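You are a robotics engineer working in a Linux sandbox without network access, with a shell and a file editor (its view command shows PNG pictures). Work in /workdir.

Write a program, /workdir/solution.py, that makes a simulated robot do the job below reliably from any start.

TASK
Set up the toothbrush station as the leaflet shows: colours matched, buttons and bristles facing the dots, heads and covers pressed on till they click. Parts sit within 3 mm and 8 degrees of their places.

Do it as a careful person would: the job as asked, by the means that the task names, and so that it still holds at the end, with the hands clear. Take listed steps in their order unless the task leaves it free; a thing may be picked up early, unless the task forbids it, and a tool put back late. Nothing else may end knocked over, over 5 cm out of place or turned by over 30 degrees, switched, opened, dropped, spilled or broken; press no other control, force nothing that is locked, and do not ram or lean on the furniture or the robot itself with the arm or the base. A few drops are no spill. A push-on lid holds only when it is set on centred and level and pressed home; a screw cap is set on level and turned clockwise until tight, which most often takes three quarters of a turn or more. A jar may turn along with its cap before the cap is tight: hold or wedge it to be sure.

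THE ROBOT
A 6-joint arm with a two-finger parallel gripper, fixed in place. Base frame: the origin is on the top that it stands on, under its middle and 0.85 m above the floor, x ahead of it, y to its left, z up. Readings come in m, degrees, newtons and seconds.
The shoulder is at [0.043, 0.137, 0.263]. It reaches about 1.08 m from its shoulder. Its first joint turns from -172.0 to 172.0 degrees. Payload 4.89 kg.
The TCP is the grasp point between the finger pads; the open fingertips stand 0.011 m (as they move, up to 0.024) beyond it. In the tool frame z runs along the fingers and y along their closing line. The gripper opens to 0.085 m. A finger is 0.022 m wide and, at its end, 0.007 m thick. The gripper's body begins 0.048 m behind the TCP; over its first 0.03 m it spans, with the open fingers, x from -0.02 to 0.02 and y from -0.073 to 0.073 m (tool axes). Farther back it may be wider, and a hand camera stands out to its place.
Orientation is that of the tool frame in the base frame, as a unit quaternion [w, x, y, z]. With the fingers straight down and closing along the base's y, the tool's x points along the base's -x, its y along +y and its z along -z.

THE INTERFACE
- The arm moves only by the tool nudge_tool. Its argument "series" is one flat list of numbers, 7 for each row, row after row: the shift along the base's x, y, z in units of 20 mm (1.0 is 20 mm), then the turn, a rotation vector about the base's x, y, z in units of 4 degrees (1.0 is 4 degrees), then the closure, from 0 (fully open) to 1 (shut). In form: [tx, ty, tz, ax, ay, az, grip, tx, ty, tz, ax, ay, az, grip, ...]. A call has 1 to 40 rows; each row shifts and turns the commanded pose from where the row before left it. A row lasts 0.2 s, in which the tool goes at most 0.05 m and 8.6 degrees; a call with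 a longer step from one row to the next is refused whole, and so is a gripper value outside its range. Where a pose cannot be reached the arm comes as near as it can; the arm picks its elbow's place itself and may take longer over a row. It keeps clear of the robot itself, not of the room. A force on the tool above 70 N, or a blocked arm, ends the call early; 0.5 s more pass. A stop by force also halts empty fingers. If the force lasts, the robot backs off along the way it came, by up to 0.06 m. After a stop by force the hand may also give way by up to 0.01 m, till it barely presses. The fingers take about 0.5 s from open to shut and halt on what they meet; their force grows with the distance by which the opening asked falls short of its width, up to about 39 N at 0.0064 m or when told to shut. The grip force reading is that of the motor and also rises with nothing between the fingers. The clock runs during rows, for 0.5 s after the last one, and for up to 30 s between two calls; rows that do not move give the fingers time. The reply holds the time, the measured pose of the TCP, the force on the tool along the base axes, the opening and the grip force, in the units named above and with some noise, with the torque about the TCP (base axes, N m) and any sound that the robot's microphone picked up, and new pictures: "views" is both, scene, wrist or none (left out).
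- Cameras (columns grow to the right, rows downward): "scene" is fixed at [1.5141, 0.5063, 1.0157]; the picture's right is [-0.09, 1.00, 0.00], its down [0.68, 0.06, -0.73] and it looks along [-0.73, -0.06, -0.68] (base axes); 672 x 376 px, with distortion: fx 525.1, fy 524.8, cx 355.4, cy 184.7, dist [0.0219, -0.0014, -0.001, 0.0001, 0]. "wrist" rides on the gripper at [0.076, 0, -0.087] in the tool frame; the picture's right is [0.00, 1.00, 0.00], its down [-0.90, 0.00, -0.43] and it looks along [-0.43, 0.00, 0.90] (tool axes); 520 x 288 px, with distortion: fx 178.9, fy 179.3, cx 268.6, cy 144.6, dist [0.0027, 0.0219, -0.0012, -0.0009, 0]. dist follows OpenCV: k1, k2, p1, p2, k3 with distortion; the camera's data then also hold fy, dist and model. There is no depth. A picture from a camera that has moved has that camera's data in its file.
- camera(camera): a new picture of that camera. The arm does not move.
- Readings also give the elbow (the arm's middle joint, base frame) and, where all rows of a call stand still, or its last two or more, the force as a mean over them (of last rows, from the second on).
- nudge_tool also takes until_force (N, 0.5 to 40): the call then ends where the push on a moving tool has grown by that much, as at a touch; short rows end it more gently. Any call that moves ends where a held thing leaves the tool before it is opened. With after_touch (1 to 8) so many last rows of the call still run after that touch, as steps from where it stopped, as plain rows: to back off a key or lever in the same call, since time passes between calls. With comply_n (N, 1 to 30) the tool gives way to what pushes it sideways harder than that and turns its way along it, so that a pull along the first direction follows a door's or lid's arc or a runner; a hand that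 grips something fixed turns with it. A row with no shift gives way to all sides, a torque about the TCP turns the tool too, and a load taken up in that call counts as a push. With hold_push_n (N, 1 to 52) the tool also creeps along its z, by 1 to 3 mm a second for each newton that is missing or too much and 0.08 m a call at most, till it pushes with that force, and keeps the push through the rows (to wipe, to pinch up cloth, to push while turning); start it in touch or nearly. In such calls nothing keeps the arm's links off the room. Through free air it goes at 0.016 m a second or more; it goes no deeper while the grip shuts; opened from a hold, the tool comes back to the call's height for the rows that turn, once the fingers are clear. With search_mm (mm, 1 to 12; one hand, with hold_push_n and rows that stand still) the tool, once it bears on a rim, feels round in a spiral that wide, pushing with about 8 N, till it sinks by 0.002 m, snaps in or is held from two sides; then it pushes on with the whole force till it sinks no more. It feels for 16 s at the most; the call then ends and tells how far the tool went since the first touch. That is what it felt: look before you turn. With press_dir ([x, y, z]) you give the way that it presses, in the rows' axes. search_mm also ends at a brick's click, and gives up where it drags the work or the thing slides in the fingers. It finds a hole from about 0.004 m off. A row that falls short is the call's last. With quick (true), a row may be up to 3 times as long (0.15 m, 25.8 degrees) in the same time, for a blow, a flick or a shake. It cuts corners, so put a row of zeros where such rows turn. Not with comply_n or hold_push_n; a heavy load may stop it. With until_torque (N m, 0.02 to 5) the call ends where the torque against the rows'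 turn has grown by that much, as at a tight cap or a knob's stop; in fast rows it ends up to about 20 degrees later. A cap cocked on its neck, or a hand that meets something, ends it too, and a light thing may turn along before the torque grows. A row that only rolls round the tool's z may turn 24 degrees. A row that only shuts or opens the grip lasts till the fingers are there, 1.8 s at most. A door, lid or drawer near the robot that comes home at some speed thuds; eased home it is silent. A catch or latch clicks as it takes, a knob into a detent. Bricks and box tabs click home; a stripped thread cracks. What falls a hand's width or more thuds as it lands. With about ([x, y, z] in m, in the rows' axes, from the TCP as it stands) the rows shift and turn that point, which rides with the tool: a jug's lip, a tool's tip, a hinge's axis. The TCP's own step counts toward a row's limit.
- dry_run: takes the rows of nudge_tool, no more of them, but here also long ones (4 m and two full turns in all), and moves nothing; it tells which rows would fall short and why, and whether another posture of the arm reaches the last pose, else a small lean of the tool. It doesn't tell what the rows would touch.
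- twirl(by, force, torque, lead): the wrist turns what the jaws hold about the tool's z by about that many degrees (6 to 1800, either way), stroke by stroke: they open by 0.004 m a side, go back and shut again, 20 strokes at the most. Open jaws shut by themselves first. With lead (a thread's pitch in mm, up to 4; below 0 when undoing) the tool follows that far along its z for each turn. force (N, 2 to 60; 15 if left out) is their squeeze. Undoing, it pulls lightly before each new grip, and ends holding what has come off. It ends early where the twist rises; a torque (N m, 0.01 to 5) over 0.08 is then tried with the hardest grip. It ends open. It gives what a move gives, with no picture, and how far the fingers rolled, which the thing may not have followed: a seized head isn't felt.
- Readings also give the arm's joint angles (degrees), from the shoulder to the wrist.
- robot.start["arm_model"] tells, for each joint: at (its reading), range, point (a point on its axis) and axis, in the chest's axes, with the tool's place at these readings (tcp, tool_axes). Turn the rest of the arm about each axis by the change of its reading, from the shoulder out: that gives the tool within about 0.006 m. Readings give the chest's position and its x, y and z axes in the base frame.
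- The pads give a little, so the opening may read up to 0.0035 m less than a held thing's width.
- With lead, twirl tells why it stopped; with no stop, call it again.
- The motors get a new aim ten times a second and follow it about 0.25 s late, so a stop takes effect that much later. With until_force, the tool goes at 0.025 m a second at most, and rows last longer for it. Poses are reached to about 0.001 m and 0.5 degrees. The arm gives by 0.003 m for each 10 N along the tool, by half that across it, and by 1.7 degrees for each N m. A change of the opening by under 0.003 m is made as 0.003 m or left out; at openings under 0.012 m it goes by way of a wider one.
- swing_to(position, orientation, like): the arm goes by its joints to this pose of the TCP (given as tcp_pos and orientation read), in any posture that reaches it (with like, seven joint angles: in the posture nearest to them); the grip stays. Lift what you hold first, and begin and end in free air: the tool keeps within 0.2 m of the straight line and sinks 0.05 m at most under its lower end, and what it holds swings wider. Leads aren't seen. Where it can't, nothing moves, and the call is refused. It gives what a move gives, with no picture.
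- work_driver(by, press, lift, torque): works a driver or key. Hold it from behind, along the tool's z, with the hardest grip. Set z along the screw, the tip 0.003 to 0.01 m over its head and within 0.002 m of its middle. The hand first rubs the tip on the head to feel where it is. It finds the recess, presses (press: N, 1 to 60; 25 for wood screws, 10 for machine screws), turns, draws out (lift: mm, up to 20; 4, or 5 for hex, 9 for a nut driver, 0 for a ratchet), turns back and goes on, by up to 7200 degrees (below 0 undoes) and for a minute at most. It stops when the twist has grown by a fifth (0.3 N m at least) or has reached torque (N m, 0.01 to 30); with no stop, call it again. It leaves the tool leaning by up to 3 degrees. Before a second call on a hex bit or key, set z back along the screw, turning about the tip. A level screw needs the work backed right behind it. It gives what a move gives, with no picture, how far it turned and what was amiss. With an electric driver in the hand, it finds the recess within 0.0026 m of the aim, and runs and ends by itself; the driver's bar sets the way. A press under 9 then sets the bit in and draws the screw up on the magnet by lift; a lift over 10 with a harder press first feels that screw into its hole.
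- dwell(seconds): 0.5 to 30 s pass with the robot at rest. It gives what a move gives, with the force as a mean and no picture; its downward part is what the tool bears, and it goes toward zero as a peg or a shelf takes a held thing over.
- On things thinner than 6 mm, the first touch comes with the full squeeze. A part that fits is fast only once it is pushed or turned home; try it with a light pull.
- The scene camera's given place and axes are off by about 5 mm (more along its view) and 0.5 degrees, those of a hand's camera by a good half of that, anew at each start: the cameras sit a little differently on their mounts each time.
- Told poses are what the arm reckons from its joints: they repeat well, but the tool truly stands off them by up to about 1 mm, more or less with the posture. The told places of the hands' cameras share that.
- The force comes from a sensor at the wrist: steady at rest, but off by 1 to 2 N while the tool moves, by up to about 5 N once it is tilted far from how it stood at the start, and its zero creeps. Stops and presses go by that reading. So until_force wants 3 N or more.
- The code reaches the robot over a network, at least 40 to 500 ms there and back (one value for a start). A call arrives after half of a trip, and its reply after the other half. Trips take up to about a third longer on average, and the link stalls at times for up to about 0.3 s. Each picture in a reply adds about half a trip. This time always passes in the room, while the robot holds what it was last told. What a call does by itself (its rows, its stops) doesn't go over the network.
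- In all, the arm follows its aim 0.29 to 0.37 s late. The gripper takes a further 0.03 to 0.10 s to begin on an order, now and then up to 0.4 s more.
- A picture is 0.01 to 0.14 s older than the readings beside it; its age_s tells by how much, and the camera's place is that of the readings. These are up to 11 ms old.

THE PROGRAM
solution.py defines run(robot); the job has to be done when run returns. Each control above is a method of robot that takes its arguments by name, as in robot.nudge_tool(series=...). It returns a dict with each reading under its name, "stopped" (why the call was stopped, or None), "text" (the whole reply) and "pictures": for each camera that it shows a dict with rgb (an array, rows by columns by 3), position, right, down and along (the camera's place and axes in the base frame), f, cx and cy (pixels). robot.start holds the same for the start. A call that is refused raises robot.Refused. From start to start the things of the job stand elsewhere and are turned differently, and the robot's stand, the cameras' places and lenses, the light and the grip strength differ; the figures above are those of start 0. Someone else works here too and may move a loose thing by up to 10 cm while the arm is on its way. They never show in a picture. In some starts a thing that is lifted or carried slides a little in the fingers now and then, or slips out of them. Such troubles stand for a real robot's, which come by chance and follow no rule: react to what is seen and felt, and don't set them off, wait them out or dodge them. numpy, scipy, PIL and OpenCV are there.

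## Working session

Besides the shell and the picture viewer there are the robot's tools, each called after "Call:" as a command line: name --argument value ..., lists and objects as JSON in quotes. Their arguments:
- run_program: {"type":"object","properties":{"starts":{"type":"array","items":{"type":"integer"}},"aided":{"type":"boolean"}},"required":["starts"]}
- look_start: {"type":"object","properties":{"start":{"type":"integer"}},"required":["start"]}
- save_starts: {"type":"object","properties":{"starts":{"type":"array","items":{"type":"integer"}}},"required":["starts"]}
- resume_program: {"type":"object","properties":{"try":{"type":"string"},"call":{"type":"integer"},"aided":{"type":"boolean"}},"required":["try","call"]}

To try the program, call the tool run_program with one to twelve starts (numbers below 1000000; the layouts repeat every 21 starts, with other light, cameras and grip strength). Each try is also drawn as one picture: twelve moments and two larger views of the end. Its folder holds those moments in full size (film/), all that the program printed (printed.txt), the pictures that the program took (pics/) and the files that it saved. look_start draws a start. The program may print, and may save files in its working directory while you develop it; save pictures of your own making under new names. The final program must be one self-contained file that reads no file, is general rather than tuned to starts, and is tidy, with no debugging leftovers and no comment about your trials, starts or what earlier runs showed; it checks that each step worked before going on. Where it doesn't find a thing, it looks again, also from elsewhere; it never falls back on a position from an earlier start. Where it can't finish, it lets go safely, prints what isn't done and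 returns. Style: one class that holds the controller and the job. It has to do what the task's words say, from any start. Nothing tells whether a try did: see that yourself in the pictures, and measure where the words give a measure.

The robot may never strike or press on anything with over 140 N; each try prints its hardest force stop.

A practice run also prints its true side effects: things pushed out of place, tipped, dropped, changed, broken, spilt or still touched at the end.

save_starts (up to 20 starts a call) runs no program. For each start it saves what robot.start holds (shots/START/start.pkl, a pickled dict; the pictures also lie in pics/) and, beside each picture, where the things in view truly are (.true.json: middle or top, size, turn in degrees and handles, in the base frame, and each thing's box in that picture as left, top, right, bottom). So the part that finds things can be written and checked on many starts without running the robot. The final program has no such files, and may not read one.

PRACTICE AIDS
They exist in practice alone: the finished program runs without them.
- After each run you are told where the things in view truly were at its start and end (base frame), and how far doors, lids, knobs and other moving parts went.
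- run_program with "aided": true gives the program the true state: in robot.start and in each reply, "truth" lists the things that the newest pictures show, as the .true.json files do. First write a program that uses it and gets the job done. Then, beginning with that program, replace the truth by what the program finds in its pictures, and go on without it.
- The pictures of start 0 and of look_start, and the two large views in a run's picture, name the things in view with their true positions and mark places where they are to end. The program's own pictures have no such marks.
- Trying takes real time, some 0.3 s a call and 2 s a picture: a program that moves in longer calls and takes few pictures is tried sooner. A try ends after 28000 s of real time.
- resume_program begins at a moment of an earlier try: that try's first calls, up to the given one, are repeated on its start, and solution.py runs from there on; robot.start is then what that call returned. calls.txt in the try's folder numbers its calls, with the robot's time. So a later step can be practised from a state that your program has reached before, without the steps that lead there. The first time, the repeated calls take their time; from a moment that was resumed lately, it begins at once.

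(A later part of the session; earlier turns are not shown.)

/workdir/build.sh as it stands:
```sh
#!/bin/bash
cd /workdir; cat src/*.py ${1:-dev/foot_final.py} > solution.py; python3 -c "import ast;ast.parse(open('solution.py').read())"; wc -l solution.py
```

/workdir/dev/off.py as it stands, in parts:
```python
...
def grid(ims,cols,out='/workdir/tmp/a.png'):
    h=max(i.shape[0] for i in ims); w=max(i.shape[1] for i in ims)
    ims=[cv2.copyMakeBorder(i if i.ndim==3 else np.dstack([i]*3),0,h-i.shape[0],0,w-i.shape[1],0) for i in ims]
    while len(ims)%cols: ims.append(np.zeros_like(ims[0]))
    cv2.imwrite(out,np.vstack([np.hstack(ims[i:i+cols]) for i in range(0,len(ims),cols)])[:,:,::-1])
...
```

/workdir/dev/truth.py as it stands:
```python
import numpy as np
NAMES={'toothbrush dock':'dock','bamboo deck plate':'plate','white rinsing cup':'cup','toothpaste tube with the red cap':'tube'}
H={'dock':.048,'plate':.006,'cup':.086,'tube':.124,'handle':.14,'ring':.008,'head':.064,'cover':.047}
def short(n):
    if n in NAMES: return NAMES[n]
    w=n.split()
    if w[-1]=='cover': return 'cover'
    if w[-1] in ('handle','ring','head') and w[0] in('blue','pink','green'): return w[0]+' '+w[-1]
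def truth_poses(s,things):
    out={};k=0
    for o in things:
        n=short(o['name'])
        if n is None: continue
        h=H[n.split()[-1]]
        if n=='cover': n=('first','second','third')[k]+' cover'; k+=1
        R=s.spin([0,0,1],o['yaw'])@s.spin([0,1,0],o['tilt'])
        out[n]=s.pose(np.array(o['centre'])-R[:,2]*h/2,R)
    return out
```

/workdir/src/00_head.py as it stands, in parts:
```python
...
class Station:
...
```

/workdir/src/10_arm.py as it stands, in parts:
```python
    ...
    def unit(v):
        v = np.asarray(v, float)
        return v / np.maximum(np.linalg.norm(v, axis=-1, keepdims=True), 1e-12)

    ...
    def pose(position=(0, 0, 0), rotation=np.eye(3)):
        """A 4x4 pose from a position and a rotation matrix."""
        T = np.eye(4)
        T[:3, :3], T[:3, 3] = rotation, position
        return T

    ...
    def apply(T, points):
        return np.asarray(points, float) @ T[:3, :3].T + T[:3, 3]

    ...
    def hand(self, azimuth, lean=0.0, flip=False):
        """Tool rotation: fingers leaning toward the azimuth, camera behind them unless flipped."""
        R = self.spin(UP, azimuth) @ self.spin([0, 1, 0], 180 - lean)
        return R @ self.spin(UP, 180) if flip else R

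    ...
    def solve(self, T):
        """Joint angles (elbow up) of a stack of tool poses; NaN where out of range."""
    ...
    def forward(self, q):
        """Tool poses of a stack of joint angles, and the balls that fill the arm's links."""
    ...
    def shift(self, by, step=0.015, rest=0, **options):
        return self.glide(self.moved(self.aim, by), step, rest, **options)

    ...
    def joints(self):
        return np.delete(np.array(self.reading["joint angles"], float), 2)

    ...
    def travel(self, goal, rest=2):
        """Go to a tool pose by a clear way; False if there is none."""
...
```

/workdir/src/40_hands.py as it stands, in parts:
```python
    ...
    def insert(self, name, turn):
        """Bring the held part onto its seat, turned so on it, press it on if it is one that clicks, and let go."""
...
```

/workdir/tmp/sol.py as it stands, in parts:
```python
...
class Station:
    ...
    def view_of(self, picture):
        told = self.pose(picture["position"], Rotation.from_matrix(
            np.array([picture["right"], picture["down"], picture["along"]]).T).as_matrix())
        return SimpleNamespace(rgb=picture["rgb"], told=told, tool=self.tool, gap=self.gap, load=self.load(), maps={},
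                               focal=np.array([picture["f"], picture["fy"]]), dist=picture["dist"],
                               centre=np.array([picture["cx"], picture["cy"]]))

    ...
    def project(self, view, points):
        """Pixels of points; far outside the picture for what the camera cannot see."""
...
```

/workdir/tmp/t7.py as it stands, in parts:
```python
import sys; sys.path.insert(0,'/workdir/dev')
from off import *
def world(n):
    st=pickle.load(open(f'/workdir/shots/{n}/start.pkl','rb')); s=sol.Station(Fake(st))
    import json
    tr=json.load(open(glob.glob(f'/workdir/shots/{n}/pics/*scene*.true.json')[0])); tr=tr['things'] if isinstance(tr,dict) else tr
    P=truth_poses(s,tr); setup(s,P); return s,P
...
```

```bash
cd /workdir; cat > tmp/t20.py <<'E'
import sys; sys.path.insert(0,'/workdir/tmp')
from t7 import *
ims=[]
for n in (0,19,20,10):
    s,P=world(n); B=s.bench@s.pose([.68,.099,0]); v=s.view_of(s.robot.start['pictures']['scene']); im=cv2.resize(v.rgb,None,fx=1.25,fy=1.25,interpolation=cv2.INTER_CUBIC)
    def line(a,b,c,t=''):
        p=s.project(v,s.apply(B,np.linspace(a,b,30)))*1.25; p=p[(abs(p)<900).all(1)]
        cv2.polylines(im,[np.int32(p)],False,c,1)
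    for u in (-.8,-.9,-1.0): line([u,-.3,0],[u,.5,0],(255,0,0))
    for w in (.3,.4,.5): line([-.9,w,0],[.9,w,0],(0,0,255))
    for w in (.3,.4): line([-.9,w,.45],[.9,w,.45],(0,160,0))
    ims.append(im)
grid(ims,2)
E
python3 tmp/t20.py
```

```text
(no output)
```

View /workdir/tmp/a.png

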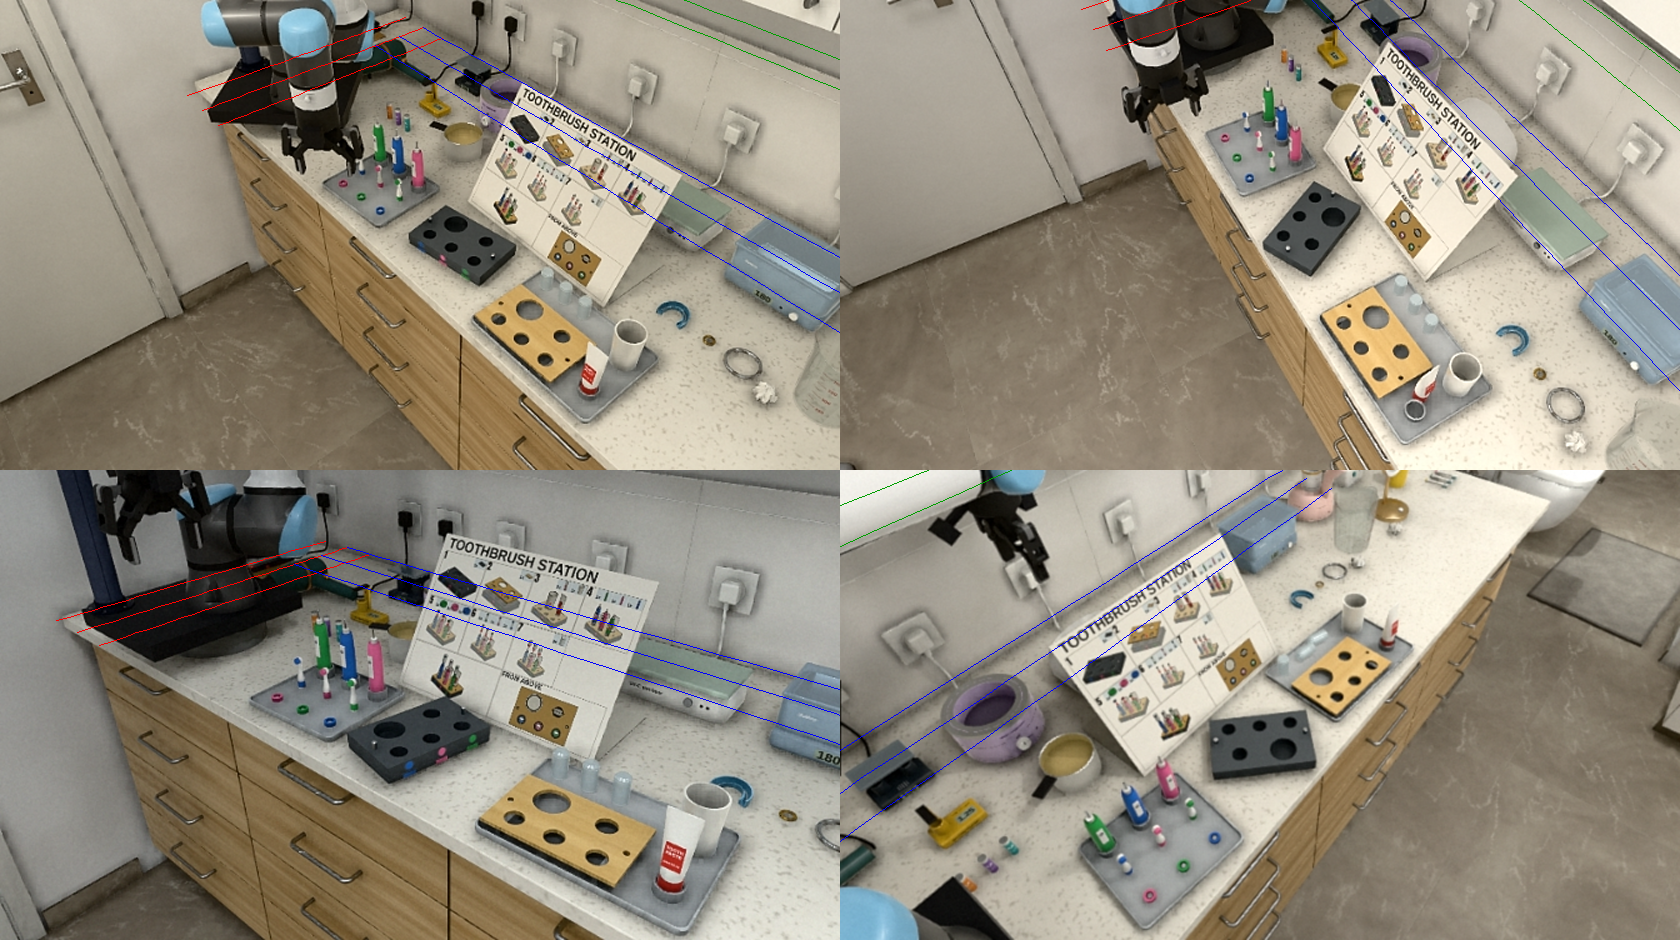

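```bash
cd /workdir; cat > tmp/t21.py <<'E'
import sys; sys.path.insert(0,'/workdir/tmp')
from t7 import *
ims=[]
for n,(x0,x1) in ((0,(472,672)),(19,(472,672)),(12,(472,672)),(10,(0,200)),(21,(0,200)),(20,(300,500))):
    s,P=world(n); B=s.bench@s.pose([.68,.099,0]); v=s.view_of(s.robot.start['pictures']['scene']); im=cv2.resize(v.rgb,None,fx=2.5,fy=2.5,interpolation=cv2.INTER_CUBIC)
    for (w,z),c in zip(((.2,.45),(.2,.5),(.25,.45),(.5,.45)),((255,0,0),(0,160,0),(0,0,255),(200,0,200))):
        p=s.project(v,s.apply(B,np.linspace([-.9,w,z],[.9,w,z],60)))*2.5; p=p[(abs(p)<2000).all(1)]; cv2.polylines(im,[np.int32(p)],False,c,1)
    ims.append(im[:300,int(x0*2.5):int(x1*2.5)])
grid(ims,3)
E
python3 tmp/t21.py
```

```text
(no output)
```

View /workdir/tmp/a.png

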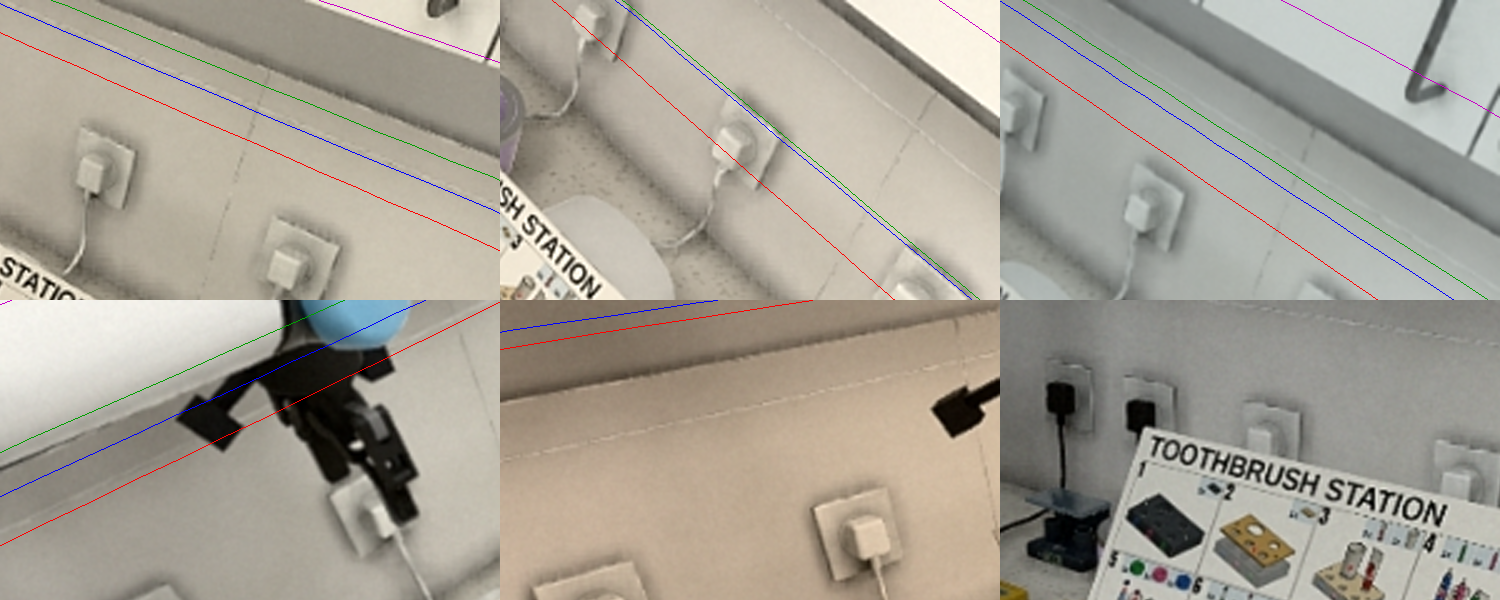

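```bash
cd /workdir; cat > tmp/t22.py <<'E'
import sys; sys.path.insert(0,'/workdir/tmp')
from t7 import *
A=[];b=[]
for n,x0,pts in ((0,472,[(285,0),(498,72)]),(19,472,[(330,0),(498,120)]),(12,472,[(190,0),(498,180)]),(21,0,[])):
    s,P=world(n); B=s.bench@s.pose([.68,.099,0]); v=s.view_of(s.robot.start['pictures']['scene']); E=np.linalg.inv(B)@v.told
    for x,y in pts:
        p=np.array([[[x/2.5+x0,y/2.5]]]); K=np.array([[v.focal[0],0,v.centre[0]],[0,v.focal[1],v.centre[1]],[0,0,1]]); q=cv2.undistortPoints(p,K,np.array(v.dist))[0,0]
        d=E[:3,:3]@np.r_[q,1]; nrm=s.unit([-d[2],d[1]]); A.append(nrm); b.append(nrm@E[1:3,3])
print(np.linalg.lstsq(np.array(A),np.array(b),rcond=None))
E
python3 tmp/t22.py; cat > dev/foot_dry.py <<'E'

import sys; sys.path.insert(0,'/workdir/dev')
from devtools import *
def run(robot):
    s=Station(robot); s.shift([0,0,.06]); s.travel(s.pose([.4,-.1,.3],s.hand(90)))
    print(robot.start.keys()); print(s.reading['text'])
    def dry(path):
        rows=[];aim=s.aim
        for T in path:
            rows+=[*((T[:3,3]-aim[:3,3])/.02),*(Rotation.from_matrix(T[:3,:3]@aim[:3,:3].T).as_rotvec(degrees=True)/4),0]; aim=T
        return robot.dry_run(series=[float(v) for v in rows])
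    r=dry([s.pose([.32,-.088,.2],s.hand(90)),s.pose([.32,-.088,.02],s.hand(90))]); print(r.keys()); print(r['text'])
    for az in (90,45,0,-45,-90,135,180):
      for x in (.30,.32,.34,.36):
        path=[s.pose([.4,-.1,.3],s.hand((az+90)/2)),s.pose([.4,-.1,.2],s.hand(az))]+[s.pose([x,-.088,z],s.hand(az)) for z in (.2,.15,.1,.06,.04,.02)]
        t=dry(path)['text']; print(az,x,s.solve(path[-1][None])[0],t[:150].replace('\n',' '))
E
./build.sh dev/foot_dry.py
```

```text
(array([0.333 , 0.5094]), array([0.0002]), np.int32(2), array([2.4385, 0.2318]))
1439 solution.py
```

Call:
run_program --starts '[10]' --aided true

```text
start 10: the program ran to its end; ended at 14 s after 31 calls; force stops 0; side effects: none; picture: runs/015_start10/film.png
truly, at the start (base frame, m): toothbrush dock middle [0.66, -0.046, 0.024], turned 136.0 degrees; bamboo deck plate middle [0.915, -0.068, 0.021], turned -4.0 degrees; blue toothbrush handle middle [0.402, 0.023, 0.076], turned -6.0 degrees; blue name ring middle [0.459, -0.104, 0.01], turned -6.0 degrees; pink toothbrush handle middle [0.472, 0.015, 0.076], turned -6.0 degrees; pink name ring middle [0.32, -0.088, 0.01], turned -6.0 degrees; green toothbrush handle middle [0.333, 0.031, 0.076], turned -6.0 degrees; green name ring middle [0.389, -0.096, 0.01], turned -6.0 degrees; white rinsing cup middle [1.068, 0.004, 0.049], turned -4.0 degrees; toothpaste tube with the red cap middle [1.063, -0.096, 0.068], turned -4.0 degrees; blue brush head middle [0.326, -0.029, 0.038], turned -6.0 degrees; clear head cover middle [0.85, 0.046, 0.03], turned -4.0 degrees; pink brush head middle [0.396, -0.037, 0.038], turned -6.0 degrees; clear head cover middle [0.922, 0.038, 0.019], turned 173.0 degrees; green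 brush head middle [0.465, -0.045, 0.038], turned -6.0 degrees; clear head cover middle [0.975, 0.042, 0.019], turned 161.0 degrees
truly, at the end (base frame, m): toothbrush dock middle [0.66, -0.046, 0.024], turned 136.0 degrees; bamboo deck plate middle [0.915, -0.068, 0.021], turned -4.0 degrees; blue toothbrush handle middle [0.402, 0.023, 0.076], turned -6.0 degrees; blue name ring middle [0.459, -0.104, 0.01], turned -6.0 degrees; pink toothbrush handle middle [0.472, 0.015, 0.076], turned -6.0 degrees; pink name ring middle [0.32, -0.088, 0.01], turned -6.0 degrees; green toothbrush handle middle [0.333, 0.031, 0.076], turned -6.0 degrees; green name ring middle [0.389, -0.096, 0.01], turned -6.0 degrees; white rinsing cup middle [1.068, 0.004, 0.049], turned -4.0 degrees; toothpaste tube with the red cap middle [1.063, -0.096, 0.068], turned -4.0 degrees; blue brush head middle [0.326, -0.029, 0.038], turned -6.0 degrees; clear head cover middle [0.85, 0.046, 0.03], turned -4.0 degrees; pink brush head middle [0.396, -0.037, 0.038], turned -6.0 degrees; clear head cover middle [0.922, 0.038, 0.019], turned 173.0 degrees; green brush head middle [0.465, -0.045, 0.038], turned -6.0 degrees; clear head cover middle [0.975, 0.042, 0.019], turned 161.0 degrees
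 8 (row 5: the arm would meet the robot's body; short by 0.019 m and 0.0 degrees; no clear posture reaches the last pose
-45 0.32 [-47.9  23.4 160.9 184.3  90.   -2.9] would fall short: row 6, 7, 8 (row 6: the arm would meet the robot's body; short by 0.008 m and 0.0 degrees; no clear posture reaches the last pose fr
-45 0.34 [-44.6  23.1 157.7 180.8  90.    0.4] every row is in reach
-45 0.36 [-41.7  23.2 154.6 177.8  90.    3.3] every row is in reach
-90 0.3 [nan nan nan nan nan nan] would fall short: row 5, 6, 7, 8 (row 5: the arm would meet the robot's body; short by 0.019 m and 0.0 degrees; no clear posture reaches the last pose
-90 0.32 [-47.9  23.4 160.9 184.3  90.   42.1] would fall short: row 6, 7, 8 (row 6: the arm would meet the robot's body; short by 0.008 m and 0.0 degrees; no clear posture reaches the last pose fr
-90 0.34 [-44.6  23.1 157.7 180.8  90.   45.4] every row is in reach
-90 0.36 [-41.7  23.2 154.6 177.8  90.   48.3] every row is in reach
135 0.3 [nan nan nan nan nan nan] would fall short: row 3, 4, 5, 6, 7, 8 (row 3: joint 6 at its end (1 is at the shoulder); short by 0.079 m and 0.0 degrees; another posture of the arm
135 0.32 [nan nan nan nan nan nan] would fall short: row 3, 4, 5, 6, 7, 8 (row 3: joint 6 at its end (1 is at the shoulder); short by 0.058 m and 0.0 degrees; another posture of the arm
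135 0.34 [nan nan nan nan nan nan] would fall short: row 3, 4, 5, 6, 7, 8 (row 3: joint 6 at its end (1 is at the shoulder); short by 0.032 m and 1.0 degrees; another posture of the arm
135 0.36 [nan nan nan nan nan nan] would fall short: row 3, 4, 5, 6, 7, 8 (row 3: joint 6 at its end (1 is at the shoulder); short by 0.011 m and 0.0 degrees; another posture of the arm
180 0.3 [nan nan nan nan nan nan] would fall short: row 2, 3, 4, 5, 6, 7, 8 (row 2: joint 6 at its end (1 is at the shoulder); short by 0.096 m and 44.0 degrees; no clear posture reach
180 0.32 [-47.9  23.4 160.9 184.3  90.  132.1] would fall short: row 2, 3, 4, 5, 6, 7, 8 (row 2: joint 6 at its end (1 is at the shoulder); short by 0.096 m and 44.0 degrees; no clear posture reach
180 0.34 [-44.6  23.1 157.7 180.8  90.  135.4] would fall short: row 2, 3, 4, 5, 6, 7, 8 (row 2: joint 6 at its end (1 is at the shoulder); short by 0.096 m and 44.0 degrees; another posture of the
180 0.36 [-41.7  23.2 154.6 177.8  90.  138.3] would fall short: row 2, 3, 4, 5, 6, 7, 8 (row 2: joint 6 at its end (1 is at the shoulder); short by 0.096 m and 44.0 degrees; another posture of the
```

```bash
cd /workdir; head -24 runs/015_start10/printed.txt | cut -c1-420; cat > dev/foot_dry.py <<'E'

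import sys,pickle; sys.path.insert(0,'/workdir/dev')
from devtools import *
def run(robot):
    s=Station(robot); s.shift([0,0,.06]); s.travel(s.pose([.5,-.1,.3],s.hand(0)))
    def dry(path):
        rows=[];aim=s.aim
        for T in path:
            rows+=[*((T[:3,3]-aim[:3,3])/.02),*(Rotation.from_matrix(T[:3,:3]@aim[:3,:3].T).as_rotvec(degrees=True)/4),0]; aim=T
        return robot.dry_run(series=[float(v) for v in rows])
    rng=np.random.default_rng(1); out=[]; s.limits[2]=12,175
    while len(out)<220:
        R=s.hand(rng.uniform(0,360),rng.choice([0,15,30,45]),rng.random()<.5); y=rng.uniform(-.2,.15); z=rng.choice([.02,.1,.15,.25])
        line=[s.pose([x,y,z],R) for x in np.arange(.52,.2,-.01)]; q=s.solve(np.array(line))
        n=np.argmax(np.isnan(q).any(1)) if np.isnan(q).any() else len(q)
        if n<8 or np.ptp(q[:n,5])>120: continue
        pre=list(s.forward(np.linspace(s.joints(),q[0],7))[0][1:])
        t=dry(pre+line[:n])['text']; out.append((q[:n],t))
    pickle.dump(out,open('dry.pkl','wb'))
E
./build.sh dev/foot_dry.py
```

```text
dict_keys(['stopped', 'text', 'time_s', 'tcp_pos', 'orientation', 'ft_force', 'ft_torque', 'finger_gap', 'finger_force', 'joint angles', 'elbow', 'chest position', 'chest axes', 'truth', 'pictures', 'arm_model'])
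time_s: 7.1
tcp_pos: [0.3998, -0.1007, 0.2998]
orientation: [0.002, -0.706, 0.708, 0.0]
ft_force: [1.0, -0.5, -0.2]
mean force: [0.71, -0.76, -0.16]
ft_torque: [0.07, 0.14, 0.0]
finger_gap: 0.0852
finger_force: 0.1
joint angles: [-38.8, -19.9, 0.0, 127.8, 107.8, 89.8, -128.8]
elbow: [-0.048, 0.0961, 0.6631]
joints allow a turn about the tool's z of: [300.0, -40.0]
chest position: [-0.0, -0.0001, 0.2631]
chest axes: [[1.0, 0.0, 0.0], [0.0, 1.0, 0.0], [0.0, 0.0, 1.0]]
dict_keys(['stopped', 'text', 'would fall short', 'truth', 'pictures'])
would fall short: row 2 (row 2: the arm would meet the robot's body; short by 0.045 m and 0.0 degrees; no clear posture reaches the last pose from here; it does with the tool turned by [0.0, -15.0, 0.0] degrees about the base axes)
90 0.3 [nan nan nan nan nan nan] would fall short: row 5, 6, 7, 8 (row 5: the arm would meet the robot's body; short by 0.018 m and 0.0 degrees; no clear posture reaches the last pose
90 0.32 [ -47.9   23.4  160.9  184.3   90.  -137.9] would fall short: row 6, 7, 8 (row 6: the arm would meet the robot's body; short by 0.005 m and 0.0 degrees; no clear posture reaches the last pose fr
90 0.34 [ -44.6   23.1  157.7  180.8   90.  -134.6] every row is in reach
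90 0.36 [ -41.7   23.2  154.6  177.8   90.  -131.7] every row is in reach
45 0.3 [nan nan nan nan nan nan] would fall short: row 5, 6, 7, 8 (row 5: the arm would meet the robot's body; short by 0.019 m and 0.0 degrees; no clear posture reaches the last pose
45 0.32 [-47.9  23.4 160.9 184.3  90.  -92.9] would fall short: row 6, 7, 8 (row 6: the arm would meet the robot's body; short by 0.005 m and 0.0 degrees; no clear posture reaches the last pose fr
45 0.34 [-44.6  23.1 157.7 180.8  90.  -89.6] every row is in reach
45 0.36 [-41.7  23.2 154.6 177.8  90.  -86.7] every row is in reach
1442 solution.py
```

Call:
run_program --starts '[10]' --aided true

```text
start 10: the program ran to its end; ended at 61 s after 222 calls; force stops 0; side effects: none; picture: runs/016_start10/film.png
truly, at the start (base frame, m): toothbrush dock middle [0.66, -0.046, 0.024], turned 136.0 degrees; bamboo deck plate middle [0.915, -0.068, 0.021], turned -4.0 degrees; blue toothbrush handle middle [0.402, 0.023, 0.076], turned -6.0 degrees; blue name ring middle [0.459, -0.104, 0.01], turned -6.0 degrees; pink toothbrush handle middle [0.472, 0.015, 0.076], turned -6.0 degrees; pink name ring middle [0.32, -0.088, 0.01], turned -6.0 degrees; green toothbrush handle middle [0.333, 0.031, 0.076], turned -6.0 degrees; green name ring middle [0.389, -0.096, 0.01], turned -6.0 degrees; white rinsing cup middle [1.068, 0.004, 0.049], turned -4.0 degrees; toothpaste tube with the red cap middle [1.063, -0.096, 0.068], turned -4.0 degrees; blue brush head middle [0.326, -0.029, 0.038], turned -6.0 degrees; clear head cover middle [0.85, 0.046, 0.03], turned -4.0 degrees; pink brush head middle [0.396, -0.037, 0.038], turned -6.0 degrees; clear head cover middle [0.922, 0.038, 0.019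], turned 173.0 degrees; green brush head middle [0.465, -0.045, 0.038], turned -6.0 degrees; clear head cover middle [0.975, 0.042, 0.019], turned 161.0 degrees
truly, at the end (base frame, m): toothbrush dock middle [0.66, -0.046, 0.024], turned 136.0 degrees; bamboo deck plate middle [0.915, -0.068, 0.021], turned -4.0 degrees; blue toothbrush handle middle [0.402, 0.023, 0.076], turned -6.0 degrees; blue name ring middle [0.459, -0.104, 0.01], turned -6.0 degrees; pink toothbrush handle middle [0.472, 0.015, 0.076], turned -6.0 degrees; pink name ring middle [0.32, -0.088, 0.01], turned -6.0 degrees; green toothbrush handle middle [0.333, 0.031, 0.076], turned -6.0 degrees; green name ring middle [0.389, -0.096, 0.01], turned -6.0 degrees; white rinsing cup middle [1.068, 0.004, 0.049], turned -4.0 degrees; toothpaste tube with the red cap middle [1.063, -0.096, 0.068], turned -4.0 degrees; blue brush head middle [0.326, -0.029, 0.038], turned -6.0 degrees; clear head cover middle [0.85, 0.046, 0.03], turned -4.0 degrees; pink brush head middle [0.396, -0.037, 0.038], turned -6.0 degrees; clear head cover middle [0.922, 0.038, 0.019], turned 173.0 degrees; green brush head middle [0.465, -0.045, 0.038], turned -6.0 degrees; clear head cover middle [0.975, 0.042, 0.019], turned 161.0 degrees
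```

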